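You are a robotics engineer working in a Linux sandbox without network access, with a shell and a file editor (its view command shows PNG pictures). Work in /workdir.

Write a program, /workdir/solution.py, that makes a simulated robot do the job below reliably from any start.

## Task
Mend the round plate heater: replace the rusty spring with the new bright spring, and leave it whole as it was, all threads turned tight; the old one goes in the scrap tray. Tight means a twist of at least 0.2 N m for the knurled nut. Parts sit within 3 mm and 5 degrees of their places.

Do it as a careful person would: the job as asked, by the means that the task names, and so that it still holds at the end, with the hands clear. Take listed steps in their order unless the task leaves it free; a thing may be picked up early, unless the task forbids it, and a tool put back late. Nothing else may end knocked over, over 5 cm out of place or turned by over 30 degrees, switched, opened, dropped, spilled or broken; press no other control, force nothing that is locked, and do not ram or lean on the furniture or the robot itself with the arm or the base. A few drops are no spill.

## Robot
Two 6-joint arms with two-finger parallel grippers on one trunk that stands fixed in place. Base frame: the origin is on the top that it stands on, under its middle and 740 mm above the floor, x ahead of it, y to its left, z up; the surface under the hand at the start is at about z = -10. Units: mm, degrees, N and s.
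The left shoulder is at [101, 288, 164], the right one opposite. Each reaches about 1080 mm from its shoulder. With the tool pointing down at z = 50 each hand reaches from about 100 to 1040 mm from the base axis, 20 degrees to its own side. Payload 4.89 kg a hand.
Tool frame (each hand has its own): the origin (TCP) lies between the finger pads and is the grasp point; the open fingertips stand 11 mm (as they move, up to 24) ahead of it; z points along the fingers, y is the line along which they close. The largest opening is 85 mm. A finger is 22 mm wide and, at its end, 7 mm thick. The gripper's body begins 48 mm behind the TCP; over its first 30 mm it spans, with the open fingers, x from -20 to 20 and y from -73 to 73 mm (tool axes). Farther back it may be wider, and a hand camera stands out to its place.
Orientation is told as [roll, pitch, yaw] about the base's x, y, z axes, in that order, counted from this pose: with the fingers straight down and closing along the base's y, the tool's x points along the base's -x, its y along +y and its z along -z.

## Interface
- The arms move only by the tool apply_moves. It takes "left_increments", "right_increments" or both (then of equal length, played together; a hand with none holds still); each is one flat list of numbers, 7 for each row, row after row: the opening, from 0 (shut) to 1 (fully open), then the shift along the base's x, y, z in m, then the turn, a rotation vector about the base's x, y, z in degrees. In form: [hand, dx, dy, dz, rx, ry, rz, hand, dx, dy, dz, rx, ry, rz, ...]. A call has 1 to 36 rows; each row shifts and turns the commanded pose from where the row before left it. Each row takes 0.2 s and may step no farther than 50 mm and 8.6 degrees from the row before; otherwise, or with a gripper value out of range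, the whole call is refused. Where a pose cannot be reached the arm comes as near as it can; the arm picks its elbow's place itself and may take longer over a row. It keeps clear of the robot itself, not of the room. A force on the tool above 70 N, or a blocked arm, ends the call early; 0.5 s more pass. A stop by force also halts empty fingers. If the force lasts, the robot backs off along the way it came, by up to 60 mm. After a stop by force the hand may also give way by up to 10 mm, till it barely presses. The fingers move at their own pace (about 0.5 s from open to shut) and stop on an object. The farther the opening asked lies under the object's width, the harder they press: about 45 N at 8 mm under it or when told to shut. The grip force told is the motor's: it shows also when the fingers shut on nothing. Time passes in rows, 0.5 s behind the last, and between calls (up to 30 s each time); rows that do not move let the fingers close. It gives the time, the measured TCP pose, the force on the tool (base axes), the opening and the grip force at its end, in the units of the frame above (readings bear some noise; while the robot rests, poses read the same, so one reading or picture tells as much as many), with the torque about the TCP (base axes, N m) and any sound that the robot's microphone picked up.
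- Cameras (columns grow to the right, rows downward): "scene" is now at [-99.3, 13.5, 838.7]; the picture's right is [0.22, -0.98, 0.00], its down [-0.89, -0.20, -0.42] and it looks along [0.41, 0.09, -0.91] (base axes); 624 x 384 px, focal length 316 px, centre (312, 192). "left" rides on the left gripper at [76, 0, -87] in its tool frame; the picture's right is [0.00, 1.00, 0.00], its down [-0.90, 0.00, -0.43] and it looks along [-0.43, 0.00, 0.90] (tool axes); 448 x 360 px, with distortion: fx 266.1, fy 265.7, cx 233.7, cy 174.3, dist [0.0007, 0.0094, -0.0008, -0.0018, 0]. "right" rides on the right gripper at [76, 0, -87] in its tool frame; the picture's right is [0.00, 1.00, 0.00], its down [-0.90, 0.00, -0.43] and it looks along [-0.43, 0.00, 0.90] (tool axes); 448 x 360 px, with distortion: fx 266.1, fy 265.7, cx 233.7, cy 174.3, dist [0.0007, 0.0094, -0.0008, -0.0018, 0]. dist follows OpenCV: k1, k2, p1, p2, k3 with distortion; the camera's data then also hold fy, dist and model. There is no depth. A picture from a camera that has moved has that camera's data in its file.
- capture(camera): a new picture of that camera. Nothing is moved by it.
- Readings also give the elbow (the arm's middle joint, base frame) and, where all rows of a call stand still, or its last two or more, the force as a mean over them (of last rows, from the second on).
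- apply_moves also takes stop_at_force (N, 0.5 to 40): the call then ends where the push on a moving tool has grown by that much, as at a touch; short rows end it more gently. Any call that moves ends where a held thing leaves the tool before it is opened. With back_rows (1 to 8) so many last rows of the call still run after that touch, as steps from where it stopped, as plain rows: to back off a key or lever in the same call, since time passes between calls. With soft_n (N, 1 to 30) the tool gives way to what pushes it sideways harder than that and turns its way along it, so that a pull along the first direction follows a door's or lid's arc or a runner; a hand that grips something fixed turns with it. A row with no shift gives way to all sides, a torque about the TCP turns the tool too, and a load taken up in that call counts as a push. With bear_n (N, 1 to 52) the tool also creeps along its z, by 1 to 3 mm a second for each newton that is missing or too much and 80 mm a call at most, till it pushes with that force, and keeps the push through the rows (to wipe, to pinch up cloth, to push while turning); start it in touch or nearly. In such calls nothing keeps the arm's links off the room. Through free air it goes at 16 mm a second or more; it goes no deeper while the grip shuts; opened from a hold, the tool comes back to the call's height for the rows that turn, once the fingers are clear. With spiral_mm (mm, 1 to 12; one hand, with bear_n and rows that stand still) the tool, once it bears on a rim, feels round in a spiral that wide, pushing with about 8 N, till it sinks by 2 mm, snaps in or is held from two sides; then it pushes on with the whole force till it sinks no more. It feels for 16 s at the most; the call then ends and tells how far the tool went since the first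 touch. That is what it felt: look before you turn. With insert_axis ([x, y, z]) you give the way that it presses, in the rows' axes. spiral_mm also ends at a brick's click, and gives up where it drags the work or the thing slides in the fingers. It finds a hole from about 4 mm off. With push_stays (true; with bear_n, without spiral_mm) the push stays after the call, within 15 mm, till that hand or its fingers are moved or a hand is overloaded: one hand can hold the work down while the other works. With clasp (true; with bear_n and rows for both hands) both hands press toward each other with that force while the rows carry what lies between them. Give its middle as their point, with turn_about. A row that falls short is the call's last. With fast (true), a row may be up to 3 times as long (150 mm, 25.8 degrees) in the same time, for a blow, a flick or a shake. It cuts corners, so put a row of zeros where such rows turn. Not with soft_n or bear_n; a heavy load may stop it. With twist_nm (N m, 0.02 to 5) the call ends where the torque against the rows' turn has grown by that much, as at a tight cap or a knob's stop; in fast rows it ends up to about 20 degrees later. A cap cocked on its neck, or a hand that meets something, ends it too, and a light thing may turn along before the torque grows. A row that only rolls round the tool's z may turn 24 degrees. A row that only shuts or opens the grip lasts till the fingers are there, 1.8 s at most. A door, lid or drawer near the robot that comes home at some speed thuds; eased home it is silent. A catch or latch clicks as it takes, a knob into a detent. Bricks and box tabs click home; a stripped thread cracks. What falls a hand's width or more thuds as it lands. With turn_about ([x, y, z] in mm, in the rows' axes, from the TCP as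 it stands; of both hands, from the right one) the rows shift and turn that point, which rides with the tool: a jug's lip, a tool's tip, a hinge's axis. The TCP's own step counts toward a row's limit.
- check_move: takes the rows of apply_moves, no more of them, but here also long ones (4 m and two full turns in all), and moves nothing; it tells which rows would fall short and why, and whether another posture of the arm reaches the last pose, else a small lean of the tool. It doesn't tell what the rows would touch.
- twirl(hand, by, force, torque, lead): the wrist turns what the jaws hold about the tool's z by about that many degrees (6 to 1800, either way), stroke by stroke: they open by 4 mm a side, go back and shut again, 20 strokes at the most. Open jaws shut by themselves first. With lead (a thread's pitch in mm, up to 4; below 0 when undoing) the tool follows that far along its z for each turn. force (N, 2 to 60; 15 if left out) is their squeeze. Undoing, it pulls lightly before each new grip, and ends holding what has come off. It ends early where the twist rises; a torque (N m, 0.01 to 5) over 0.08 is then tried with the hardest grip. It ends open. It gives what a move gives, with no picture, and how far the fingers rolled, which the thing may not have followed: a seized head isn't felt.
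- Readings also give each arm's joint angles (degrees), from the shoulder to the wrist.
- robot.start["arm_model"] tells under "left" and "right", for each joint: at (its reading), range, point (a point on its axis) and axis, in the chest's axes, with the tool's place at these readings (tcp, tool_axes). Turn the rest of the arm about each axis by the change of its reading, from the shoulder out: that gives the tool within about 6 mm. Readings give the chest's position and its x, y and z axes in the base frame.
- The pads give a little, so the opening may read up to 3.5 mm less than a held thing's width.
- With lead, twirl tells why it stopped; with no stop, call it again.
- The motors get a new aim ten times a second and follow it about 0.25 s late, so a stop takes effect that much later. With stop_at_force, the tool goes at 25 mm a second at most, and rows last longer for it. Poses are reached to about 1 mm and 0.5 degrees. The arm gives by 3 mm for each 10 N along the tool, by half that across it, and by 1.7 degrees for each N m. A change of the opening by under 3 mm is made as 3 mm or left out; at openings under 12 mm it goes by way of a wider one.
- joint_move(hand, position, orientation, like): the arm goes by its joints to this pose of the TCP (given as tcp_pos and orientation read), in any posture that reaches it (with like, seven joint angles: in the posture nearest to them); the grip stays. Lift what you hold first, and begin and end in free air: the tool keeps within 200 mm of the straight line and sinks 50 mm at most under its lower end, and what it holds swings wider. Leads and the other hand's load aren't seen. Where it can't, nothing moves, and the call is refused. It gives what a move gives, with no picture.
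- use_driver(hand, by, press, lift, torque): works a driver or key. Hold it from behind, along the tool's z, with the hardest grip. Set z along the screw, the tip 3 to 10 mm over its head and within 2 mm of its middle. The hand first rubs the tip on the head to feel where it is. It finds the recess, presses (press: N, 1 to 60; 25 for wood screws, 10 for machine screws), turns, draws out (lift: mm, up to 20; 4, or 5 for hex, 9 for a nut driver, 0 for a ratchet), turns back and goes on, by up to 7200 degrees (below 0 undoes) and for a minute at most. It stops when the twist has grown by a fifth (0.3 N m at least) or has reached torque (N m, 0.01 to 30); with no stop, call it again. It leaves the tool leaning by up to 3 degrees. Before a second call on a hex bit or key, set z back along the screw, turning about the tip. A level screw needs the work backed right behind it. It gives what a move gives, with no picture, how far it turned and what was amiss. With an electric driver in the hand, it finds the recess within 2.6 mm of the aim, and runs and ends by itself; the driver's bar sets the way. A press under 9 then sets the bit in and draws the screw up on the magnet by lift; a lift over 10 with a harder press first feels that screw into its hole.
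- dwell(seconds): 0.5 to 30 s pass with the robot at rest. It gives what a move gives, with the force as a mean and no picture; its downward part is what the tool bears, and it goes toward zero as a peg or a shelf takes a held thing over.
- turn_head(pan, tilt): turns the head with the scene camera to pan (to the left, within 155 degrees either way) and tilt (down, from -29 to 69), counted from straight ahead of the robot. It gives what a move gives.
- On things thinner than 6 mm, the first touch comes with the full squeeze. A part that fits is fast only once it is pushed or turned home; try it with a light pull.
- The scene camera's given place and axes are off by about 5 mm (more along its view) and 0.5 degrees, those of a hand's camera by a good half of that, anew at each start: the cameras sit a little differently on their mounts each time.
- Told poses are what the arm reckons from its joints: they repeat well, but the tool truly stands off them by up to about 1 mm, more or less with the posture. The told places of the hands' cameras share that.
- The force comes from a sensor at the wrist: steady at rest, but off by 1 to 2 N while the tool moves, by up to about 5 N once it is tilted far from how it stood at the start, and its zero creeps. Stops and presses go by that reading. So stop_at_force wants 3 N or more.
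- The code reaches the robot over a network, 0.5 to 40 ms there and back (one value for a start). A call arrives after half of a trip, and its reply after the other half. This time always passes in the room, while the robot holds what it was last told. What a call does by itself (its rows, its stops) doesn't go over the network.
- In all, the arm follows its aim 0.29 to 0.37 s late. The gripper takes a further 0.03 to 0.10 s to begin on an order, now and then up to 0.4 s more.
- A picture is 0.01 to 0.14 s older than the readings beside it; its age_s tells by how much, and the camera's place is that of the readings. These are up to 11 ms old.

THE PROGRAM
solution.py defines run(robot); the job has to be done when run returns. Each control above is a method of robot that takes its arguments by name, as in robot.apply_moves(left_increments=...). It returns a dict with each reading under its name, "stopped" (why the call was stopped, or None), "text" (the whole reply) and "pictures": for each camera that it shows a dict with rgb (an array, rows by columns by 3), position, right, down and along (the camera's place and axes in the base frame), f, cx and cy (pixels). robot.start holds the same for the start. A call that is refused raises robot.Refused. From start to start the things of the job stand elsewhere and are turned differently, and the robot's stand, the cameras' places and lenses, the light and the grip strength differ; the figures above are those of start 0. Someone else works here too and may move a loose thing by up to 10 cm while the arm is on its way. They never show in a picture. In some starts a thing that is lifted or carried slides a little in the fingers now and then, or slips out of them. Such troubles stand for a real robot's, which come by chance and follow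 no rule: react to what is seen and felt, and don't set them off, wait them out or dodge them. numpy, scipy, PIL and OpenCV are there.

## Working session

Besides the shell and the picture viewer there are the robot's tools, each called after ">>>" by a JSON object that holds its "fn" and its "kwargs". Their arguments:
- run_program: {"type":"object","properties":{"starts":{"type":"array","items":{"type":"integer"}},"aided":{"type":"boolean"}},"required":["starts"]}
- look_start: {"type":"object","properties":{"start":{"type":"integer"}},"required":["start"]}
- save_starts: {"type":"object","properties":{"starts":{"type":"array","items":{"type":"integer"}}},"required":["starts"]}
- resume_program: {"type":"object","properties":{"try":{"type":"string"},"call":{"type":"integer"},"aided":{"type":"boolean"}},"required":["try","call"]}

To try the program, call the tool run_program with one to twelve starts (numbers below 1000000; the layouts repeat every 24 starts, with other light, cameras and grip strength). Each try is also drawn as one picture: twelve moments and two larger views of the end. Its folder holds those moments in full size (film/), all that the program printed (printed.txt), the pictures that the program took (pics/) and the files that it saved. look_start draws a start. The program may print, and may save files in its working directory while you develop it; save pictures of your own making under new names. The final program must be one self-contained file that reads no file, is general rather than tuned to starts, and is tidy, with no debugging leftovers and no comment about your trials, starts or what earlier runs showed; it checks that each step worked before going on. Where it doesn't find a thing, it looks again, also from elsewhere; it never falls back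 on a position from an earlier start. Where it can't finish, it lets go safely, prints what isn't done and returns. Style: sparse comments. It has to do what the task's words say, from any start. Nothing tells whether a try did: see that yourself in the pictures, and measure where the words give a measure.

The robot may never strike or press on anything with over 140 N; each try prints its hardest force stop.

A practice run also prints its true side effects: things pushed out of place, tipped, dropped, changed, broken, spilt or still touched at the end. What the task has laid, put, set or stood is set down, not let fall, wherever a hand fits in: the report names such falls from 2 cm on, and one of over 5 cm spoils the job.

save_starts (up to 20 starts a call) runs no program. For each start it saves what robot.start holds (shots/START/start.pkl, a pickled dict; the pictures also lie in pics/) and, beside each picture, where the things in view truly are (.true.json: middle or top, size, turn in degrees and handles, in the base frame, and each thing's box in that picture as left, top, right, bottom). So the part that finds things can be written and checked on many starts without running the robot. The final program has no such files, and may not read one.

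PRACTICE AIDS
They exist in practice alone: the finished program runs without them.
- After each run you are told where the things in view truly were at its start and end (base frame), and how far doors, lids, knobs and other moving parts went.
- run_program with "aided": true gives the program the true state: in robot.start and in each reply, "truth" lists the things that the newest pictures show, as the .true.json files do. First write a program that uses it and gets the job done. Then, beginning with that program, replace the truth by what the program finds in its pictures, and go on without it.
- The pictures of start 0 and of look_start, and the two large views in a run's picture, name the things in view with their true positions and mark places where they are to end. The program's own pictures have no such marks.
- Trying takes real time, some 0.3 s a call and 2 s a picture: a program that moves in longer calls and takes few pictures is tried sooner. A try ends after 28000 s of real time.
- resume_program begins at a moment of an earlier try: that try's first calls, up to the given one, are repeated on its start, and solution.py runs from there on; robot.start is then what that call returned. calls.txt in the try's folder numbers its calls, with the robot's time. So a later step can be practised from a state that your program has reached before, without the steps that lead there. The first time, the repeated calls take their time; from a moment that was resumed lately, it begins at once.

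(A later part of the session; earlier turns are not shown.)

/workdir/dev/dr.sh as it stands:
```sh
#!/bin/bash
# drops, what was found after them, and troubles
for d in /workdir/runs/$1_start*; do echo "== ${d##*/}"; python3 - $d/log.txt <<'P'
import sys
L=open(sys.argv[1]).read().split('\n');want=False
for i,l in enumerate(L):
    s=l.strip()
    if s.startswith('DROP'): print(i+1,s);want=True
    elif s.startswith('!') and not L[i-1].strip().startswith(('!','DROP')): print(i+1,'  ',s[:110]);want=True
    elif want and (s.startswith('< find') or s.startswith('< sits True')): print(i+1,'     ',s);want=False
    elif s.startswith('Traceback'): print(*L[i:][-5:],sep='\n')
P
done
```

```bash
cd /workdir && dev/dr.sh 030 2>&1 | head -120; wc -l dev/src/*
```

```text
== 030_start3000
264 DROP rusty spring (273.4 99.3 150.7|-3.2) call 179
275       < find  (273.4 70.7 10.2|114.0 L90.0) true [276.0, 71.0, 11.0] -155.0/90
284    ! lift Trouble('the fingers cannot get round the rusty spring')
294       < find  (276.5 69.1 10.2|114.0 L90.0) true [276.0, 71.0, 11.0] -155.0/90
303    ! lift Trouble('the fingers cannot get round the rusty spring')
313       < find  (273.7 70.8 10.2|114.0 L90.0) true [276.0, 71.0, 11.0] -155.0/90
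322    ! lift Trouble('the fingers cannot get round the rusty spring')
332       < find  (274.1 71.3 10.2|114.0 L90.0) true [276.0, 71.0, 11.0] -155.0/90
341    ! lift Trouble('the fingers cannot get round the rusty spring')
== 030_start3001
150 DROP knurled nut (329.9 22.2 155.8|127.4) call 111
162       < sits True (329.7 22.6 79.9|152.6) true [330.0, 22.0, 87.0] 74.0/0
301 DROP rusty spring (276.3 13.0 155.7|-26.8) call 203
312       < find  (222.9 -35.2 15.2|6.0 L90.0) true [222.0, -35.0, 16.0] 92.0/90
326    ! lift Trouble('the fingers cannot get round the rusty spring')
336       < find  (221.8 -34.1 15.2|0.0 L90.0) true [222.0, -35.0, 16.0] 92.0/90
407    ! check_heater Trouble('the new spring is not in the fingers')
420       < find  (244.7 40.7 21.9|0.0) true [244.0, 40.0, 23.0] -98.0/180
433 DROP new spring (262.5 46.5 156.1|-132.6 L0.4) call 297
445       < find  (223.2 54.8 15.1|30.0 L90.0) true [225.0, 53.0, 16.0] 121.0/90
539 DROP bracket (361.5 105.6 156.2|-27.0) call 359
559       < find  (336.0 108.0 52.9|167.7) true [323.0, 111.0, 54.0] -102.0/0
705    ! check_grip Trouble('the knurled nut has shifted in the fingers')
731       < find  (391.4 -30.2 13.9|0.0) true [391.0, -31.0, 15.0] 85.0/0
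== 030_start3002
102 DROP knurled nut (347.7 69.0 153.9|133.3) call 79
114       < sits True (347.8 69.0 77.6|133.5) true [348.0, 69.0, 84.0] 43.0/0
135 DROP knurled nut (347.5 69.1 153.3|-56.2) call 102
146       < sits True (347.7 69.0 77.6|133.5) true [348.0, 69.0, 84.0] 50.0/0
275 DROP knurled nut (433.9 43.7 153.3|136.4) call 199
287       < sits True (433.9 44.0 77.6|133.8) true [434.0, 44.0, 84.0] 44.0/0
492 DROP bracket (384.0 29.8 122.6|-45.6) call 328
505       < sits True (383.5 31.7 82.6|133.9) true [375.0, 40.0, 83.0] -136.0/0
== 030_start3003
370 DROP bracket (388.5 77.2 152.2|-12.7) call 240
392       < find  (382.1 79.1 99.5|162.8 L13.2) true [370.0, 82.0, 94.0] -107.0/15
405 DROP bracket (377.5 80.9 222.8|171.3 L12.8) call 261
429       < find  (383.6 79.6 102.9|171.9 L1.5) true [370.0, 81.0, 102.0] -97.0/0
650 DROP knurled nut (387.9 76.6 152.4|-13.5) call 413
701    ! find Trouble('the knurled nut was not found')
753    ! find Trouble('the knurled nut was not found')
799    ! find Trouble('the knurled nut was not found')
837    ! find Trouble('the knurled nut was not found')
== 030_start3004
102 DROP knurled nut (273.8 -69.2 152.9|115.3) call 79
114       < sits True (273.4 -68.7 77.1|-141.4) true [274.0, -69.0, 83.0] 144.0/0
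262 DROP bracket (313.5 -36.2 153.4|38.8) call 180
275       < sits True (314.0 -36.1 82.1|-141.0) true [303.0, -44.0, 82.0] -51.0/0
376 DROP new spring (326.1 -26.5 152.7|39.1) call 251
389       < find  (326.9 -26.2 47.1|0.0) true [327.0, -26.0, 47.0] -73.0/0
459 DROP bracket (325.2 -26.6 153.0|39.1) call 294
487       < find  (324.0 -27.3 103.1|-141.0 L1.3) true [315.0, -35.0, 102.0] -51.0/0
622    ! lift Trouble('the knurled nut is not in the fingers')
640       < find  (350.5 -178.3 11.1|0.0) true [351.0, -179.0, 11.0] 178.0/0
== 030_start3006
194 DROP knurled nut (292.9 79.2 137.0|130.3) call 141
205       < sits True (293.3 79.6 73.8|157.0) true [293.0, 79.0, 80.0] 70.0/0
357 DROP new spring (182.0 14.4 149.9|-32.6) call 256
369       < find  (109.6 -14.8 9.1|24.0 L90.0) true [108.0, -17.0, 9.0] -66.0/90
417 DROP new spring (265.3 42.9 149.9|-22.6) call 299
428       < find  (264.6 67.3 37.1|54.0 L90.0) true [266.0, 66.0, 37.0] 144.0/90
== 030_start3007
311    ! lift Trouble('the new spring is not in the fingers')
325       < find  (264.8 193.5 25.1|0.0) true [264.0, 194.0, 25.0] 56.0/0
391 DROP bracket (379.6 150.0 158.6|2.1) call 253
406       < find  (350.6 193.3 31.6|61.3 L51.1) true [341.0, 186.0, 25.0] 151.0/129
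662 DROP knurled nut (403.3 112.3 159.5|0.8) call 422
681       < find  (464.8 112.3 22.1|174.0 L90.0) true [464.0, 112.0, 21.0] 84.0/90
683    ! lift Trouble('the fingers cannot get round the knurled nut')
697       < find  (464.0 112.6 22.1|174.0 L90.0) true [464.0, 112.0, 21.0] 84.0/90
699    ! lift Trouble('the fingers cannot get round the knurled nut')
721       < find  (462.8 111.5 22.1|174.0 L90.0) true [464.0, 112.0, 21.0] 84.0/90
723    ! lift Trouble('the fingers cannot get round the knurled nut')
737       < find  (462.8 112.6 22.1|174.0 L90.0) true [464.0, 112.0, 21.0] 84.0/90
739    ! lift Trouble('the fingers cannot get round the knurled nut')
== 030_start3008
198 DROP knurled nut (322.1 124.2 150.6|138.3) call 143
210       < sits True (322.2 124.0 74.3|169.1) true [322.0, 124.0, 80.0] 69.0/0
354 DROP new spring (262.8 19.7 149.9|-11.1) call 240
366       < find  (251.5 -3.8 9.5|72.0 L90.0) true [252.0, -3.0, 9.0] -18.0/90
414 DROP new spring (269.8 88.8 150.1|-11.0) call 280
426       < find  (269.5 88.6 44.3|0.0) true [269.0, 89.0, 44.0] -67.0/0
497 DROP bracket (302.2 81.9 150.3|-11.1) call 326
518       < find  (301.1 82.5 100.5|169.5 L1.5) true [289.0, 84.0, 99.0] -101.0/1
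== 030_start3010
229 DROP bracket (283.6 40.3 158.2|17.7) call 160
242       < sits True (284.3 40.1 87.1|-162.2) true [271.0, 36.0, 87.0] -72.0/0
255 DROP bracket (310.5 71.5 157.9|18.1) call 175
275       < find  (315.7 52.1 55.1|-160.8) true [302.0, 48.0, 55.0] -71.0/0
320 DROP rusty spring (234.1 24.6 158.2|17.7) call 210
331       < sits True (234.4 24.5 52.1|-162.3) true [234.0, 25.0, 52.0] -70.0/0
396 DROP new spring (266.8 72.0 158.3|17.9) call 262
409       < find  (267.9 71.9 52.1|0.0) true [267.0, 72.0, 52.0] 32.0/0
== 030_start3013
370 DROP bracket (311.9 125.8 148.2|-15.5) call 241
389       < find  (346.1 141.2 32.3|-178.5 L12.3) true [333.0, 139.0, 27.0] -88.0/13
402 DROP bracket (323.3 77.5 218.9|43.2 L4.7) call 259
418       < find  (297.5 83.8 64.7|94.7 L41.2) true [299.0, 95.0, 59.0] -175.0/41
427    ! lift Trouble('the bracket is not in the fingers')
444       < find  (308.8 144.1 35.4|115.0 L27.0) true [302.0, 155.0, 30.0] -155.0/28
501    ! lift Trouble('the knurled nut is not in the fingers')
517       < find  (176.8 60.4 6.7|0.0) true [177.0, 60.0, 7.0] 98.0/0
709 DROP knurled nut (310.0 38.5 148.3|-16.7) call 453
732       < find  (456.7 28.1 -2.7|0.0) true [457.0, 27.0, -2.0] 15.0/0
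734    ! lift Trouble('the fingers cannot get round the knurled nut')
749       < find  (457.2 28.6 0.1|0.0) true [457.0, 27.0, -2.0] 15.0/0
751    ! lift Trouble('the fingers cannot get round the knurled nut')
766       < find  (457.2 27.9 -2.0|0.0) true [457.0, 27.0, -2.0] 15.0/0
768    ! lift Trouble('the fingers cannot get round the knurled nut')
783       < find  (457.2 27.2 -1.3|0.0) true [457.0, 27.0, -2.0] 15.0/0
785    ! lift Trouble('the fingers cannot get round the knurled nut')
== 030_start3021
224 DROP bracket (372.6 177.8 112.7|-33.2) call 159
237       < sits True (372.6 177.5 80.0|146.5) true [361.0, 186.0, 80.0] -123.0/0
282 DROP rusty spring (329.2 206.3 127.9|-33.3) call 192
293       < sits True (329.0 206.1 45.0|146.4) true [329.0, 206.0, 45.0] -124.0/0
305 DROP rusty spring (328.7 206.1 151.0|-83.4) call 207
316       < sits True (329.0 206.1 45.0|146.6) true [328.0, 207.0, 45.0] -109.0/0
407 DROP new spring (363.4 204.7 151.0|-33.3) call 330
  284 dev/src/a_vision.py
  168 dev/src/b_things.py
  104 dev/src/c_arm.py
  269 dev/src/d_bench.py
  267 dev/src/e_job.py
 1092 total
```

```bash
cd /workdir && cat dev/src/a_vision.py dev/src/b_things.py
```

```text
"""Replaces the rusty spring of the round plate heater. Lengths are in mm, angles in degrees."""
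from contextlib import suppress
from itertools import combinations, product

import cv2
import numpy as np
from scipy import ndimage
from scipy.optimize import least_squares
from scipy.spatial.transform import Rotation

UP = np.array([0.0, 0.0, 1.0])


class Trouble(Exception):
    """A step that cannot be finished."""


# Geometry

def turn(vector):
    """Rotation matrix of a rotation vector."""
    return cv2.Rodrigues(np.radians(np.asarray(vector, float)))[0]


def yawed(yaw, pitch=0.0):
    return turn([0, 0, yaw]) @ turn([0, pitch, 0])


def heading(vector):
    return float(np.degrees(np.arctan2(vector[1], vector[0])))


def wrap(angle):
    return (angle + 180) % 360 - 180


def at(point, z):
    return np.array([point[0], point[1], z], float)


def apart(a, b):
    """Level distance."""
    return np.linalg.norm(np.asarray(a)[..., :2] - np.asarray(b)[..., :2], axis=-1)


def compass(count):
    angles = np.linspace(0, 2 * np.pi, count, endpoint=False)
    return np.stack([np.cos(angles), np.sin(angles), np.zeros(count)], axis=1)


def lattice(half_x, half_y, spacing):
    x, y = np.meshgrid(*(spacing * np.arange(-(half // spacing), half // spacing + 1) for half in (half_x, half_y)))
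    return np.dstack([x, y, np.zeros_like(x)])


class Pose:
    def __init__(self, pos, axes=None):
        self.pos = np.array(pos, float)
        self.axes = np.eye(3) if axes is None else axes

    def __call__(self, points):
        return np.asarray(points) @ self.axes.T + self.pos

    def __mul__(self, other):
        return Pose(self(other.pos), self.axes @ other.axes)

    def inverse(self):
        return Pose(-self.pos @ self.axes, self.axes.T)

    def nudged(self, step):
        return Pose(self.pos + step[:3], turn(step[3:6]) @ self.axes)

    def raised(self, rise):
        return Pose(self.pos + rise * UP, self.axes)

    def third_nearest(self, yaw):
        """The same pose of a three-fold thing, with the yaw that is nearest to the given one."""
        return Pose(self.pos, self.axes @ yawed(120 * round((yaw - self.yaw) / 120)))

    @property
    def yaw(self):
        return wrap(heading(self.axes[:, 1]) - 90)

    @property
    def lean(self):
        return float(np.degrees(np.arccos(min(1.0, abs(self.axes[2, 2])))))


# Vision

def sample(image, pixels):
    """Image values at a two-dimensional array of pixels."""
    return cv2.remap(image, pixels.astype(np.float32), None, cv2.INTER_LINEAR, borderMode=cv2.BORDER_REPLICATE)


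class View:
    """A picture with the geometry of its camera."""

    def __init__(self, picture, mount=None):
        axes = np.stack([picture["right"], picture["down"], picture["along"]], axis=1)
        self.told = Pose(picture["position"], Rotation.from_matrix(axes).as_matrix())
        self.camera = self.told if mount is None else self.told * mount
        self.focal = np.array([picture["f"], picture.get("fy", picture["f"])])
        self.centre = np.array([picture["cx"], picture["cy"]])
        self.dist = np.array(picture.get("dist", np.zeros(5)), float)
        self.rgb = cv2.GaussianBlur(np.asarray(picture["rgb"], np.float32), (0, 0), 0.6)
        red, green, blue = cv2.split(self.rgb)
        self.layers = {
            "any": np.dstack([(red + green + blue) / 3, 1.5 * (red - green), (red + green) / 2 - blue]),
            "blue": blue - (red + 2 * green) / 3,
            "yellow": (red + green) / 2 - blue,
            "green": green - red,
            "ungreen": red - green,
        }
        self.blues = np.uint8(self.layers["blue"] > 0.07 * (red + green + blue) + 3)

    def project(self, points):
        local = (np.asarray(points, float) - self.camera.pos) @ self.camera.axes
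        depth = np.maximum(local[..., 2], 1.0)
        x, y = np.clip(local[..., 0] / depth, -2, 2), np.clip(local[..., 1] / depth, -2, 2)
        k1, k2, p1, p2, k3 = self.dist
        r2 = x * x + y * y
        gain = 1 + r2 * (k1 + r2 * (k2 + r2 * k3))
        u = x * gain + 2 * p1 * x * y + p2 * (r2 + 2 * x * x)
        v = y * gain + p1 * (r2 + 2 * y * y) + 2 * p2 * x * y
        return np.stack([u, v], axis=-1) * self.focal + self.centre

    def slide(self, point, z):
        """The point at the height z that lies on the same line of sight."""
        ray = point - self.camera.pos
        return self.camera.pos + ray * (z - self.camera.pos[2]) / ray[2]

    def shows(self, pixels, margin=2):
        size = np.array(self.rgb.shape[1::-1])
        return np.all((pixels >= margin) & (pixels <= size - 1 - margin), axis=-1)

    def rustiness(self, points):
        red, green, blue = np.median(sample(self.rgb, self.project(points)[None])[0], axis=0)
        return (red - green - abs(green - blue) / 2) / (red + green + blue + 1)

    def blue_triangles(self, corners):
        """Yields the poses that put three corners on those of a blue patch."""
        lens = np.vstack([np.c_[np.diag(self.focal), self.centre], UP])
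        for patch in cv2.findContours(self.blues, cv2.RETR_EXTERNAL, cv2.CHAIN_APPROX_SIMPLE)[0]:
            if cv2.contourArea(patch) > 1000:
                tips = max(map(np.float32, combinations(cv2.convexHull(patch, clockwise=True), 3)), key=cv2.contourArea)
                for spin, shift in zip(*cv2.solveP3P(corners, tips, lens, self.dist, cv2.SOLVEPNP_AP3P)[1:]):
                    yield self.camera * Pose(shift.ravel(), cv2.Rodrigues(spin)[0])

    def greens(self, points):
        """Which of a grid of points are seen as bare green board."""
        rgb = cv2.GaussianBlur(self.rgb, (0, 0), 1.0)
        green = rgb[..., 1] > np.maximum(1.2 * rgb[..., 0], 1.05 * rgb[..., 2]) + 2
        pixels = self.project(points)
        return self.shows(pixels) & (sample(cv2.erode(green.astype(np.float32), None), pixels) > 0.9)


class Outline:
    """Edge points of a level face, their outward normals, the layer they show in and the wall's depth below."""

    def __init__(self, points, normals, layer="any", wall=0.0, yaws=(0,)):
        self.points, self.normals = np.array(points, float), np.array(normals, float)
        self.layer, self.wall, self.yaws = layer, wall, yaws

    def tripled(self, offset):
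        thirds = [yawed(yaw).T for yaw in (0, 120, 240)]
        return Outline(np.vstack([(self.points + offset) @ third for third in thirds]),
                       np.vstack([self.normals @ third for third in thirds]), self.layer, self.wall, range(0, 120, 3))

    def correlate(self, field, values, yaw, spacing):
        """Matches complex values at the points with a complex field, everywhere in it."""
        cells = np.round(self.points @ yawed(yaw).T / spacing).astype(int)[:, :2]
        size = abs(cells).max()
        stencil = np.zeros((2 * size + 1, 2 * size + 1), complex)
        np.add.at(stencil, (cells[:, 1] + size, cells[:, 0] + size), values / len(cells))
        return sum(cv2.filter2D(np.float32(part(field)), -1, np.float32(part(stencil))) for part in (np.real, np.imag))

    def scores(self, view, pixels, spacing):
        """Yields for each yaw how well the edges match, on a level grid that shows at the given pixels."""
        down, across = np.gradient(np.atleast_3d(sample(view.layers[self.layer], pixels)), axis=(0, 1))
        noise = 3.0 * np.linalg.norm(np.gradient(pixels, axis=0), axis=2) + 1e-3
        power = 2 if self.layer == "any" else 1  # a doubled angle makes light and dark edges alike
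        slope = -across - 1j * down
        field = np.sum(slope ** power, axis=2) / (np.sum(abs(slope) ** 2, axis=2) + noise ** 2) ** (power / 2)
        field *= view.shows(pixels)
        for yaw in self.yaws:
            yield self.correlate(field, (self.normals @ yawed(yaw).T @ (1, 1j, 0)) ** power, yaw, spacing)


class Coils(Outline):
    """The stripes on the upper side of a spring that lies along x."""

    def __init__(self):
        super().__init__(lattice(13.5, 5.5, 0.5).reshape(-1, 3) + 6 * UP, [], yaws=range(0, 180, 6))

    def scores(self, view, pixels, spacing):
        grey = sample(view.rgb, pixels).mean(axis=2)
        detail = (grey - cv2.GaussianBlur(grey, (0, 0), 2 / spacing)) * view.shows(pixels)
        detail /= np.hypot(detail, 6)
        wave = np.exp(2j * np.pi * self.points @ (1, 0.12, 0) / 6.2)
        for yaw in self.yaws:
            yield np.hypot(*(self.correlate(detail, wave * phase, yaw, spacing) for phase in (1, 1j)))


def ring(radius, hole=0.0, z=0.0, layer="any", count=40):
    rim, bore = compass(count), compass(count // 2 if hole else 0)
    return Outline(np.vstack([rim * radius, bore * hole]) + z * UP, np.vstack([rim, -bore]), layer)


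def polygon(corners, z, layer, count, yaws=(0,)):
    """The corners run anticlockwise."""
    corners = np.array([at(corner, z) for corner in corners])
    sides = np.roll(corners, -1, axis=0) - corners
    normals = np.cross(sides, UP) / np.linalg.norm(sides, axis=1, keepdims=True)
    return Outline(np.vstack([corners + share * sides for share in np.linspace(0.12, 0.88, count)]),
                   np.tile(normals, (count, 1)), layer, yaws=yaws)


def rectangle(half, z, layer, count, yaw_step):
    return polygon(np.array([(1, 1), (-1, 1), (-1, -1), (1, -1)]) * half, z, layer, count, range(0, 180, yaw_step))


def three_arms(z):
    """The bracket's blue plate."""
    edge = [((x, side * (16.5 - 0.102 * x), 0), (0.1, side * 0.995, 0))
            for side in (-1, 1) for x in np.linspace(24, 50, 7)]
    for x, radius, ways in ((52, 11.2, compass(24)[np.r_[-5:6]]), (52, -3.75, compass(12)), (0, 24, compass(36)[5:8])):
        edge += [(way * abs(radius) + (x, 0, 0), way * np.sign(radius)) for way in ways]
    return Outline(*zip(*edge), "blue", wall=6.0).tripled(z * UP)


def sightings(view, outline, centre, reach, least, spacing=1.0):
    """Level poses of an outline round a point, as (score, pose), best first."""
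    size = int(apart(outline.points, (0, 0)).max() / spacing) + 2
    grid = centre + lattice(reach + size * spacing, reach + size * spacing, spacing)
    pixels = view.project(grid + outline.points[0, 2] * UP)
    best, yaws = 0.0, 0
    for yaw, score in zip(outline.yaws, outline.scores(view, pixels, spacing)):
        best, yaws = np.maximum(best, score), np.where(score > best, yaw, yaws)
    best *= apart(grid, centre) <= reach
    peaks = (best > least) & (best == ndimage.maximum_filter(best, 2 * size))
    found = [(score, Pose(pos, yawed(yaw))) for score, pos, yaw in zip(best[peaks], grid[peaks], yaws[peaks])]
    return sorted(found, key=lambda sighting: -sighting[0])


class Edges:
    """The picture edges that lie within reach (pixels) of an outline."""

    def __init__(self, view, outline, pose, reach):
        facing = np.sum((pose.inverse()(view.camera.pos) - outline.points) * outline.normals, axis=1) > 0
        points = outline.points - np.outer(facing * outline.wall, UP)
        pixels = view.project(pose(points))
        along = view.project(pose(points + 0.2 * np.cross(UP, outline.normals))) - pixels
        across = along[:, ::-1] * (-1, 1) / (np.linalg.norm(along, axis=1, keepdims=True) + 1e-9)
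        steps = np.arange(-reach - 1, reach + 1.01, 0.25)
        profile = sample(view.layers[outline.layer], pixels[:, None] + steps[:, None] * across[:, None])
        drop = profile[:, :-8] - profile[:, 8:]
        drop = np.linalg.norm(drop, axis=2) if drop.ndim == 3 else drop
        drop = ndimage.gaussian_filter1d(drop, 1.0, axis=1, mode="nearest")
        best, strength = drop.argmax(axis=1), drop.max(axis=1)
        good = view.shows(pixels, reach + 2) & (best > 0) & (best < drop.shape[1] - 1) & (strength > 3)
        self.view, self.points, self.across = view, points[good], across[good]
        self.pixels = (pixels + steps[4:-4][best, None] * across)[good]
        self.weights = np.minimum(1, strength[good] / 15)

    def misses(self, pose):
        return np.sum((self.view.project(pose(self.points)) - self.pixels) * self.across, axis=1)


def fit(views, outlines, pose, slack, reaches=(4, 2.5, 2)):
    """Fits a pose to edges; slack is how far each of its six values may stray. Gives it with the share of edges met."""
    scales = np.diag(np.array(slack, float))[np.nonzero(slack)]

    def misses(values):
        return np.concatenate([edges.misses(pose.nudged(values @ scales)) for edges in found])

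    values = np.zeros(len(scales))
    for reach in reaches:
        found = [Edges(view, outline, pose.nudged(values @ scales), reach) for view, outline in product(views, outlines)]
        weights = np.concatenate([edges.weights for edges in found])
        values = least_squares(lambda trial: np.append(misses(trial) * weights, trial / 2), values,
                               loss="cauchy", f_scale=reach / 4, max_nfev=15).x
    total = len(views) * sum(len(outline.points) for outline in outlines)
    return pose.nudged(values @ scales), np.sum(abs(misses(values)) < 1.0) / total


# The things of the job; heights count from the top of the green board

TABLE, TRAY_FLOOR, TRAY_RIM, PLATE, STUD_TIP, NUT_TOP, KNOB_TOP = -9, 4, 25, 28, 80, 82, 98
THREAD_TURNS, THREAD_PITCH = 6, 1.0
BOARD_HALF, TRAY_HALF = np.array([170, 370]), np.array([55, 42.5])
PLATE_RADIUS, STUDS = 75, 52 * compass(3)
FINGERTIP, PAD = 24, 11  # how far the shut fingers reach ahead, and half of their width
PAD_TO_HAND = Pose((FINGERTIP - PAD) * UP)
RIGHTING = -25  # from this pitch the hand can give a part a quarter turn

BOARD_EDGE = rectangle(BOARD_HALF, 0, "green", 60, 2)
LABEL = polygon([(15.5, -43), (39.3, -56.3), (39.3, -29.7)], PLATE, "yellow", 13)
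COLLAR = ring(8, z=8)
NUT_SIDE = polygon([(8, -13), (8, 13), (-3, 13), (-3, 8), (-8, 8), (-8, -8), (-3, -8), (-3, -13)], 0, "ungreen", 7,
                   range(0, 360, 6))
NUT_FACES = ring(13.1, 3.45).tripled(at(STUDS[0], NUT_TOP))


class Thing:
    """Found by its first outline, which has to score `least` on a grid of `spacing`, then fitted with `slack`."""
    pose = None
    half = 0.0  # height of the pose's origin over the foot
    spacing = 2
    slack = (5, 5, 0, 0, 0, 5)

    def postures(self):
        """The ways it may rest: outline, least score, height of the origin and pitch."""
        return [(self.outlines[0], self.least, self.half, 0)]

    def confirm(self, view, pose):
        """The completed pose of a sighting, or None if it is something else."""
        return pose

    def tumbled(self, view):
        """Sightings in any other posture."""
        return []


class Heater(Thing):
    name, outlines, least = "heater", [ring(PLATE_RADIUS, z=25, layer="ungreen", count=90), LABEL], 0.2

    def confirm(self, view, pose):
        inside = (LABEL.points + LABEL.points.mean(axis=0) / 4) / 1.25
        poses = [Pose(pose.pos, yawed(yaw)) for yaw in range(0, 360, 2)]
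        yellow = sample(view.layers["yellow"], view.project([turned(inside) for turned in poses])).mean(axis=1)
        return poses[yellow.argmax()] if yellow.max() > np.median(yellow) + 20 else None

    def bumps(self):
        """Top middles and radii of upright cylinders that enclose it."""
        studs = [(self.pose(at(stud, STUD_TIP)), 3) for stud in STUDS]
        return [(self.pose(PLATE * UP), PLATE_RADIUS + 1), (self.pose((-80, 0, 22)), 9), *studs]


class Tray(Thing):
    name, outlines, least = "scrap tray", [rectangle(TRAY_HALF, TRAY_RIM, "yellow", 24, 3)], 0.4
    slack = (5, 5, 5, 8, 8, 5)


class Part(Thing):
    """The fingertips take it `bite` below its top; seat and grip are its poses on the heater and in the hand."""
    grip = None
    spacing = 1
    slack = (3, 3, 8, 0, 0, 0)
    room = 45
    tumbles = (0, 90, -90, 180)  # the pitches in which it may be set down, best first

    def __init__(self, name, seat=None):
        self.name, self.seat = name, seat

    @property
    def lying(self):
        return self.pose.lean > 45

    @property
    def upright(self):
        return self.pose.axes[2, 2] > 0.7

    @property
    def top(self):
        return self.pose.pos + (self.radius if self.lying else self.half) * UP

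    def bumps(self):
        if self.lying:
            return [(self.top + end * self.half * self.pose.axes[:, 2], self.radius + 2) for end in (-0.5, 0.5)]
        return [(self.top, self.radius)]

    def grips(self, pose, yaws):
        """Hand poses that would hold it in a pose, best first."""
        lying = pose.lean > 45
        if lying:
            pitches, yaws = (RIGHTING, 0, 20, 35, RIGHTING + 90), heading(pose.axes[:, 2]) + np.array([180, 0])
        else:
            pitches = (0, -15, 15, RIGHTING, 30) if pose.axes[2, 2] > 0 else (RIGHTING, 0, -15, 15, 30)
        lowest = pose.pos + (2 - self.radius if lying else self.half - self.bite) * UP
        for pitch, yaw in product(pitches, yaws):
            axes = yawed(yaw, pitch)
            pad = lowest + PAD * abs(axes[2]).sum() * UP
            if pose.axes[2, 2] < 0.7:  # after a quarter turn it has to stand out below the pads
                pad += max(4, 17 - (self.half if lying else self.radius)) * np.sign(pitch) * yawed(yaw)[:, 0]
            yield Pose(pad, axes) * PAD_TO_HAND


class Nut(Part):
    outlines, least = [ring(13.1, 3.45, 8)], 0.68
    radius, foot, half, bite = 13, 13, 8, 13
    strokes = 0

    def postures(self):
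        return super().postures() + [(NUT_SIDE, 0.6, self.radius, 90)]

    def confirm(self, view, pose):
        if pose.lean > 45:
            return pose if view.greens(pose.pos + 24 * compass(24)[None]).mean() > 0.75 else None
        return Pose(pose.pos, yawed(0, 180)) if sightings(view, COLLAR, pose.pos, 2, 0.25) else pose


class Spring(Part):
    outlines, least = [ring(9.2, 4.7, 16)], 0.55
    radius, foot, half, bite = 9.25, 9.25, 16, 18
    tumbles = (0, 180, 90, -90)
    rusty = False

    @property
    def upright(self):
        return not self.lying

    def postures(self):
        return super().postures() + [(Coils(), 0.36, self.radius, 90)]

    def rustiness(self, view, pose):
        return view.rustiness(pose.pos + (pose.lean < 45) * self.half * UP + 7 * compass(24))

    def confirm(self, view, pose):
        return pose if (self.rustiness(view, pose) > 0.08) == self.rusty else None


class Bracket(Part):
    outlines, least = [three_arms(-13), ring(11.5, z=19)], 0.3
    radius, foot, half, bite = 12, 37, 19, 20
    spacing, slack, room = 2, (3, 3, 8, 8, 8, 5), 82
    tumbles = (0, -40)

    def confirm(self, view, pose):
        return pose.third_nearest(self.pose.yaw)

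    def tumbled(self, view):
        for pose in view.blue_triangles(63 * compass(3) - 16 * UP):
            pose, share = fit([view], self.outlines[:1], pose, (8, 8, 15, 15, 15, 8), (12, 6, 3, 2))
            knob_hidden = sample(view.blues, view.project(pose([[-13 * UP]]))).any()
            if share > 0.5 and pose.lean > 5:
                yield share, pose * Pose(-32 * UP, turn([180, 0, 0])) if knob_hidden else self.confirm(view, pose)

    def bumps(self):
        arms = [at(share * stud, -13) for stud, share in product(STUDS, (0.3, 0.65, 0.95))]
        return [(top + self.pose.lean / 5 * UP, 14) for top in self.pose([self.half * UP, *arms])]

    def grips(self, pose, yaws):
        if pose.lean < 5:
            return super().grips(pose, yaws)
        way = heading(pose.axes[:, 2])
        if pose.axes[2, 2] < 0:
            raised_arm = max(pose(STUDS - 16 * UP), key=lambda end: end[2])
            return [Pose(raised_arm, yawed(way + 180, RIGHTING)) * PAD_TO_HAND]
        knob = pose((self.half - self.bite + PAD) * UP)
        return [Pose(knob, yawed(way + 90 - 90 * side, side * (pose.lean - less))) * PAD_TO_HAND
                for less, side in product((0, 25), (1, -1))]
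```

```bash
cd /workdir && cat dev/src/c_arm.py dev/src/d_bench.py
```

```text
# The arm; a hand's axes are those of the base while it points down at yaw 0, with its camera towards -x

OPEN, ALOFT = 85, 390
WRIST, WRIST_LINK, SHOULDER_OFFSET, ROLL_LIMIT = 242, 100, 133, 167


class Arm:
    """Moves one hand through steps, each of them a pose or an opening."""

    def __init__(self, robot, side):
        self.robot, self.side, self.reply = robot, side, robot.start
        self.foot = np.add(robot.start["arm_model"][side]["point"][0], robot.start["chest position"])
        self.sign = np.sign(self.foot[1])
        self.aim, self.opening = self.pose, min(OPEN, self.width)

    def reading(self, name):
        return np.array(self.reply[f"{self.side}_{name}"], float)

    @property
    def pose(self):
        axes = Rotation.from_euler("xyz", self.reading("orientation"), degrees=True).as_matrix()
        return Pose(self.reading("tcp_pos"), axes)

    @property
    def width(self):
        return float(self.reading("gripper_width"))

    def bearing(self, pose):
        """Heading of the arm's plane, from which the wrist rolls equally far either way."""
        wrist = pose(WRIST * UP)
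        aside = np.degrees(np.arcsin(min(1.0, SHOULDER_OFFSET / apart(wrist, self.foot))))
        return heading(wrist - self.foot) + self.sign * aside

    def roll(self, pose):
        return wrap(pose.yaw - self.bearing(pose))

    def angles(self, pose):
        roll, pitch, _ = Rotation.from_matrix(pose.axes).as_euler("xyz", degrees=True)
        return np.array([roll, pitch, self.bearing(pose) + self.roll(pose)])

    def hull(self, pose, opening):
        """Points on the outside of the fingers, the gripper, its camera and the wrist."""
        slices = [(-FINGERTIP, PAD, 8), (0, PAD, 12), (14, 14, 20), (27, 19, 33), (48, 20, 48), (78, 20, 48)]
        points = [(x, side * (opening / 2 + y), z) for z, half, thickness in slices
                  for x, y, side in product((-half, 0, half), np.linspace(0, thickness, 4), (-1, 1))]
        link = np.cross(pose.axes[:, 2], yawed(self.bearing(pose))[:, 1])
        balls = [(pose((-76, 0, 92)), 28), (pose(105 * UP), 46), (pose(160 * UP), 58), (pose(WRIST * UP), 65),
                 (pose(WRIST * UP) + WRIST_LINK * link / np.linalg.norm(link), 70)]
        bowl = np.vstack([compass(16) * np.cos(dip) - UP * np.sin(dip) for dip in np.radians([0, 40, 65, 90])])
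        return np.vstack([pose(points)] + [centre + radius * bowl for centre, radius in balls])

    def rows(self, steps, pace=45, swing=8.4):
        """Yields the rows for some steps, each with the aim that it leaves."""
        aim, opening = self.aim, self.opening
        for step in steps:
            if not isinstance(step, Pose):
                opening, step = step, aim
            origin, angles = aim.pos, self.angles(aim)
            way, turns = step.pos - origin, self.angles(step) - angles
            only_rolls = max(aim.lean, step.lean) < 0.3 and np.linalg.norm(way) < 1.5
            needed = max(np.linalg.norm(way) / pace, np.linalg.norm(turns) / max(swing, 23.9 * only_rolls))
            for share in np.linspace(0, 1, int(needed) + 2)[1:]:
                shift = np.round(origin + share * way - aim.pos, 1)
                axes = Rotation.from_euler("xyz", angles + share * turns, degrees=True).as_matrix()
                spin = Rotation.from_matrix(axes @ aim.axes.T).as_rotvec(degrees=True)
                aim = Pose(aim.pos + shift, axes)
                yield np.r_[opening / OPEN, shift / 1000, spin], aim

    def increments(self, rows):
        return {f"{self.side}_increments": np.concatenate([row for row, _ in rows]).tolist()}

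    def reaches(self, *steps):
        try:
            reply = self.robot.check_move(**self.increments(self.rows(steps, pace=100, swing=30)))
        except self.robot.Refused:
            return False
        return "fall short" not in reply["text"]

    def move(self, *steps, pace=45, **options):
        """Gives the reason if the move was stopped."""
        rows = list(self.rows(steps, pace))
        for first in range(0, len(rows), 36):
            batch = rows[first:first + 36]
            self.reply = self.robot.apply_moves(**self.increments(batch), **options)
            self.opening, self.aim = OPEN * batch[-1][0][0], batch[-1][1]
            if self.reply["stopped"]:
                break
        stopped, pose = self.reply["stopped"], self.pose
        if "bear_n" in options or (stopped and "twist_nm" in options):
            self.aim = pose
        elif stopped or np.linalg.norm(self.reading("wrist_force")) < 2.5:
            askew = np.linalg.norm(pose.axes - self.aim.axes) > 0.02
            self.aim = Pose(np.where(abs(pose.pos - self.aim.pos) > 0.9, pose.pos, self.aim.pos),
                            pose.axes if askew else self.aim.axes)
        return stopped

    def stand_back(self):
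        self.move(Pose(at(self.aim.pos, ALOFT), self.aim.axes))
        self.move(Pose(at(self.foot + (340, 60 * self.sign, 0), ALOFT)))

    def picture(self):
        return self.robot.capture(camera=self.side)["pictures"][self.side]


# Finding things and moving among them

CRUISE, SURVEY = 150, 220
BOARD_GRID = lattice(*BOARD_HALF, 2)


class Bench:
    """Knows where the things are and takes the working hand among them."""

    def __init__(self, robot):
        self.robot = robot
        self.arm, self.idle = Arm(robot, "left"), Arm(robot, "right")
        self.heater, self.tray = Heater(), Tray()
        self.nuts = [Nut("knurled nut", Pose(at(stud, NUT_TOP - Nut.half))) for stud in STUDS]
        self.bracket = Bracket("bracket", Pose((KNOB_TOP - Bracket.half) * UP))
        self.springs = [Spring("spring", Pose(at(stud, PLATE + Spring.half))) for stud in STUDS]
        self.new = Spring("new spring")
        self.parts = [*self.nuts, self.bracket, *self.springs, self.new]
        self.board = self.mount = self.bias = self.load = self.old = None
        self.green = np.zeros(BOARD_GRID.shape[:2], bool)
        self.failures = 0

    @property
    def floor(self):
        return self.board.pos[2]

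    @property
    def cruise(self):
        """The height at which the hand and its load pass over everything."""
        return self.floor + (SURVEY if self.load is self.bracket and self.load.pose.lean > 5 else CRUISE)

    def others(self, thing):
        return [part for part in self.parts if part.pose and part not in (thing, self.load)]

    def ground(self, points, margin=0.0):
        """Height of the board, the table or the leaflet that slopes up behind the board."""
        on_board = self.board.inverse()(points)[:, :2]
        beside = np.any(abs(on_board) > BOARD_HALF + margin / 2, axis=1)
        return self.floor + np.clip(2 * (on_board[:, 0] + margin - BOARD_HALF[0]) - 30, TABLE * beside, 280)

    def relief(self, points, margin=0.0, skip=None):
        """Height of whatever stands under the points, or within the margin of them."""
        heights = self.ground(points, margin)
        if self.tray.pose and skip is not self.tray:
            outside = np.max(abs(self.tray.pose.inverse()(points)[:, :2]) - TRAY_HALF, axis=1)
            tray = self.tray.pose.pos[2] + np.where(outside > -5 - margin, TRAY_RIM, TRAY_FLOOR)
            heights = np.where(outside < margin, tray, heights)
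        for thing in [self.heater] * (skip is not self.heater) + self.others(skip):
            for top, radius in thing.bumps():
                heights = np.where(apart(points, top) < radius + margin, np.maximum(heights, top[2]), heights)
        return heights

    def support(self, point, thing):
        foot = point + 8 * compass(9)
        return np.median(self.relief(foot, skip=thing) if isinstance(thing, Part) else self.ground(foot))

    def clear(self, pose, opening, skip=None):
        hull = self.arm.hull(pose, opening)
        return np.all(hull[:, 2] > self.relief(hull, 3.0, skip))

    def route(self, goal, opening=OPEN, skip=None):
        """Poses that lead over the work to straight above the goal, or None if the hand cannot get to the goal."""
        if abs(self.arm.roll(goal)) > ROLL_LIMIT + 1 or not self.clear(goal, opening, skip):
            return None
        start, end = (pose.raised(max(0.0, self.cruise - pose.pos[2])) for pose in (self.arm.aim, goal))
        hub = [Pose(at(self.heater.pose.pos, self.floor + SURVEY), yawed(pose.yaw)) for pose in (start, end)]
        margin = 0.02 * at(goal.pos - self.heater.pose.pos, 0)
        way_back = [Pose(pose.pos + margin, pose.axes) for pose in (goal, end)]
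        for steps in ([start, end], [start, *hub, end]):
            flight = [pose for _, pose in self.arm.rows(steps, 100, 30) if pose.pos[2] > self.floor + CRUISE - 1]
            if all(self.clear(pose, OPEN) for pose in flight) and self.arm.reaches(*steps, goal, *way_back):
                return steps
        return None

    def move(self, *steps, **options):
        """Moves the hand, and notices a collision or a lost load. Tells whether the move was stopped."""
        stopped = self.arm.move(*steps, **options)
        if self.load:
            part = self.load
            part.pose = self.arm.pose * part.grip
            if self.arm.width < max(self.arm.opening + 1, 1.4 * part.radius) or "left the tool" in (stopped or ""):
                self.load, part.pose = None, Pose(at(part.pose.pos, self.floor), yawed(part.pose.yaw))
                raise Trouble(f"the {part.name} is not in the fingers")
        if stopped and set(options) <= {"pace"}:
            raise Trouble(f"the arm was {stopped}")
        return bool(stopped)

    def approach(self, goals, opening=OPEN, skip=None):
        """Goes above the first of the goals that can be reached and gives it, or None."""
        for goal in goals:
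            steps = self.route(goal, opening, skip)
            if steps:
                self.move(*steps, *([] if self.load else [opening]))
                return goal
        return None

    def lower(self, goal, beyond=0.0):
        """Sinks to the goal, or beyond it, till something is touched. Gives the height left above the goal."""
        for _ in range(3):
            height = self.arm.pose.pos[2]
            if not self.move(goal.raised(8), pace=5, stop_at_force=4):
                self.move(goal.raised(-beyond), pace=2, stop_at_force=4)
                break
            if self.arm.pose.pos[2] > height - 2:
                break
        return self.arm.pose.pos[2] - goal.pos[2]

    def rise(self):
        self.move(self.arm.aim.raised(max(0.0, self.cruise - self.arm.aim.pos[2])), pace=25)

    def yaws(self, first=None):
        """All hand yaws, beginning with the usual one; after a failure they begin elsewhere."""
        first = self.heater.pose.yaw + 180 - 50 * self.failures if first is None else first
        return [first + offset for offset in sorted(range(-160, 181, 20), key=abs)]

    def look(self, point, aheads, height=CRUISE, yaw=None):
        """A view from above a point, with the hand ahead of it by one of the given lengths; None if out of reach."""
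        over = at(point, self.floor + height)
        goals = (Pose(over + ahead * yawed(yaw)[:, 0], yawed(yaw)) for ahead, yaw in product(aheads, self.yaws(yaw)))
        if not self.approach(goals):
            return None
        view = View(self.arm.picture(), self.mount)
        self.green |= view.greens(self.board(BOARD_GRID))
        return view

    def sight(self, view, thing, point, reach, rigour=1.0):
        """Poses in which a thing may be showing round a point, best first. A part may be perched on the heater."""
        found = [(score - thing.least, pose) for score, pose in thing.tumbled(view)
                 if apart(pose.pos, point) < reach and 0 < pose.pos[2] - self.floor < 120]
        areas = [(point, reach, -3)]
        if isinstance(thing, Part) and thing.pose:
            areas += [(self.heater.pose.pos, thing.room + 30, level) for level in (PLATE, 48, 68)]
        rivals = [other for other in self.others(thing) if type(thing) in (Spring, type(other))]
        for (middle, radius, level), (outline, least, rest, pitch) in product(areas, thing.postures()):
            top, centre = outline.points[0, 2] * UP, at(middle, self.floor + level + rest)
            for score, pose in sightings(view, outline, centre, radius, rigour * least, thing.spacing):
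                support = self.support(pose.pos, thing)
                if abs(support - self.floor - level) < 12:
                    pose.pos = view.slide(pose.pos + top, support + rest + top[2]) - top
                elif pitch or level < 0:
                    continue
                pose = apart(pose.pos, point) < reach and thing.confirm(view, Pose(pose.pos, yawed(pose.yaw, pitch)))
                if pose and all(apart(view.slide(rival.top, pose.pos[2] + top[2]), pose.pos) > 18 for rival in rivals):
                    found.append((score - least, pose))
        return [pose for _, pose in sorted(found, key=lambda sighting: -sighting[0])]

    def measure(self, views, thing, pose):
        """Fits the pose of an upright thing; one that is about level on its support is taken to stand on it."""
        pose, share = fit(views, thing.outlines, pose, thing.slack, (4 * thing.spacing, 3, 2))
        rest = self.support(pose.pos, thing) + thing.half
        if abs(pose.pos[2] - rest) < 5.5 and pose.lean < 2.5:
            slack = np.multiply(thing.slack, (1, 1, 0, 0, 0, 1))
            pose, _ = fit(views[-1:], thing.outlines, Pose(at(pose.pos, rest), yawed(pose.yaw)), slack)
        return pose, share

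    def find(self, thing):
        """Looks where a thing was last, then farther and farther off; what it sees it checks from straight above."""
        last = thing.pose.pos if thing.pose else self.heater.pose.pos / 2
        stations = self.board(lattice(160, 320, 160).reshape(-1, 3) - (90, 0, 0))
        for point, height in [(last, CRUISE)] + [(point, SURVEY) for point in stations[apart(stations, last).argsort()]]:
            wide = self.look(point, (0, -60, -120), height)
            for guess in self.sight(wide, thing, point, 180, 0.85)[:3] if wide else []:
                close = self.look(guess.pos, (50 if thing.spacing == 1 else 20, 0, -40))
                for pose in self.sight(close, thing, guess.pos, 20)[:1] if close else []:
                    share = 1.0
                    if pose.axes[2, 2] > 0.2:
                        pose, share = self.measure([wide, close], thing, pose)
                    if share > thing.least:
                        thing.pose = pose
                        return
        raise Trouble(f"the {thing.name} was not found")

    def overview(self):
        """Looks down on the heater, always from the same side; gives the view and the heater's pose as it shows."""
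        view = self.look(self.heater.pose.pos, (15, -20), yaw=self.heater.pose.yaw + 180)
        if not view:
            raise Trouble("the heater is out of reach")
        pose, share = fit([view], self.heater.outlines, self.heater.pose, self.heater.slack, (6, 3, 2))
        return view, pose if share > 0.45 else None

    def check_heater(self):
        """Brings the poses of the heater and of the parts on it up to date, and gives the view."""
        before = self.heater.pose
        view, shown = self.overview()
        if not shown:
            self.find(self.heater)
            view, shown = self.overview()
        self.heater.pose = shown * self.bias if shown else self.heater.pose
        for part in self.others(self.heater):
            if apart(part.pose.pos, before.pos) < PLATE_RADIUS:
                part.pose = self.heater.pose * before.inverse() * part.pose
        return view

    def scan_room(self):
        """Finds the board, the heater and the tray roughly with the scene camera."""
        for pan in (None, 0, 45, -45, 100, -100):
            if pan is not None:
                self.robot.turn_head(pan=pan, tilt=62)
            view = View(self.robot.capture(camera="scene")["pictures"]["scene"])
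            for _, board in sightings(view, BOARD_EDGE, np.zeros(3), 600, 0.25, 8)[:1]:
                board, _ = fit([view], [BOARD_EDGE], board, (15, 15, 0, 0, 0, 3))
                self.board = Pose(board.pos, yawed(board.yaw + 180 * (board.axes[:, 0] @ board.pos < 0)))
                for thing, least in ((self.heater, 0.4), (self.tray, 0.75)):
                    seen = [pose for _, pose in sightings(view, thing.outlines[0], board.pos, 420, least, 3)
                            if self.board.inverse()(pose.pos)[0] < BOARD_HALF[0] - 40]
                    thing.pose = seen[0] if seen else thing.pose
            if self.heater.pose and self.tray.pose:
                return
        if not self.heater.pose:
            raise Trouble("the heater was not found")

    def feel_height(self):
        """Sets the board's height by a touch on the bracket's knob."""
        top = self.heater.pose((KNOB_TOP + FINGERTIP) * UP)
        knob = self.approach((Pose(top, yawed(yaw)) for yaw in self.yaws()), 0, self.bracket)
        rise = self.lower(knob.raised(10), beyond=28) + 10 if knob else np.inf
        if abs(rise) > 16:
            raise Trouble("the bracket's knob was not felt where it was seen")
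        self.board, self.heater.pose = self.board.raised(rise), self.heater.pose.raised(rise)

    def calibrate(self):
        """Measures the heater's pose, and how the hand camera sits on its mount, from the nuts seen all round."""
        heater = self.heater.pose
        views = [self.look(heater.pos + side * self.board.axes[:, 1], [0], SURVEY) for side in (-130, 130)]
        views += [self.look(heater.pos, [25], yaw=self.arm.bearing(heater) + roll) for roll in (135, 45, -45, -135)]
        views = [view for view in views if view]
        seen = [(view, fit([view], [NUT_FACES], pose.third_nearest(heater.yaw), (5, 5, 10, 0, 0, 5))[0])
                for view in views for _, pose in sightings(view, NUT_FACES, heater.pos, 25, 0.25, 1.5)[:1]]
        if len(seen) < 4:
            raise Trouble("the nuts were not seen")

        def misses(values):
            for view in views:
                view.camera = view.told * Pose(np.zeros(3)).nudged(values)
            return np.concatenate([edges.misses(moved(values)) * edges.weights for edges in found])

        def moved(values):
            return heater.nudged(np.r_[values[6:8], 0, 0, 0, values[8]])

        best = np.zeros(9)
        for reach in (3, 2, 2):
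            found = [Edges(view, NUT_FACES, pose, reach) for view, pose in seen]
            best = least_squares(lambda values: np.append(misses(values), values[:6] / (8, 8, 8, 1, 1, 1)), best,
                                 loss="cauchy", f_scale=reach / 4).x
            met = np.sum(abs(misses(best)) < 1)
            seen = [(view, moved(best)) for view, _ in seen]
        if met < 0.6 * len(seen) * len(NUT_FACES.points):
            raise Trouble("the pictures of the heater do not agree")
        self.mount, self.heater.pose = Pose(np.zeros(3)).nudged(best), moved(best)
        self.board, _ = fit(views, [BOARD_EDGE], self.board, (15, 15, 0, 0, 0, 2), (16, 8, 3))
        self.green = np.any([view.greens(self.board(BOARD_GRID)) for view in views], axis=0)

    def survey(self):
        self.idle.stand_back()
        self.idle.move(Pose(at(self.idle.foot + (170, 310 * self.idle.sign, 0), ALOFT)), stop_at_force=10)
        self.arm.stand_back()
        self.scan_room()
        self.heater.pose = Pose(self.heater.pose.pos, yawed(self.board.yaw + 180))
        self.find(self.heater)
        self.feel_height()
        self.calibrate()
        _, shown = self.overview()
        if not shown:
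            raise Trouble("the heater's plate was not seen")
        self.bias = shown.inverse() * self.heater.pose
        for part in (*self.nuts, self.bracket, *self.springs):
            part.pose = self.heater.pose * part.seat
```

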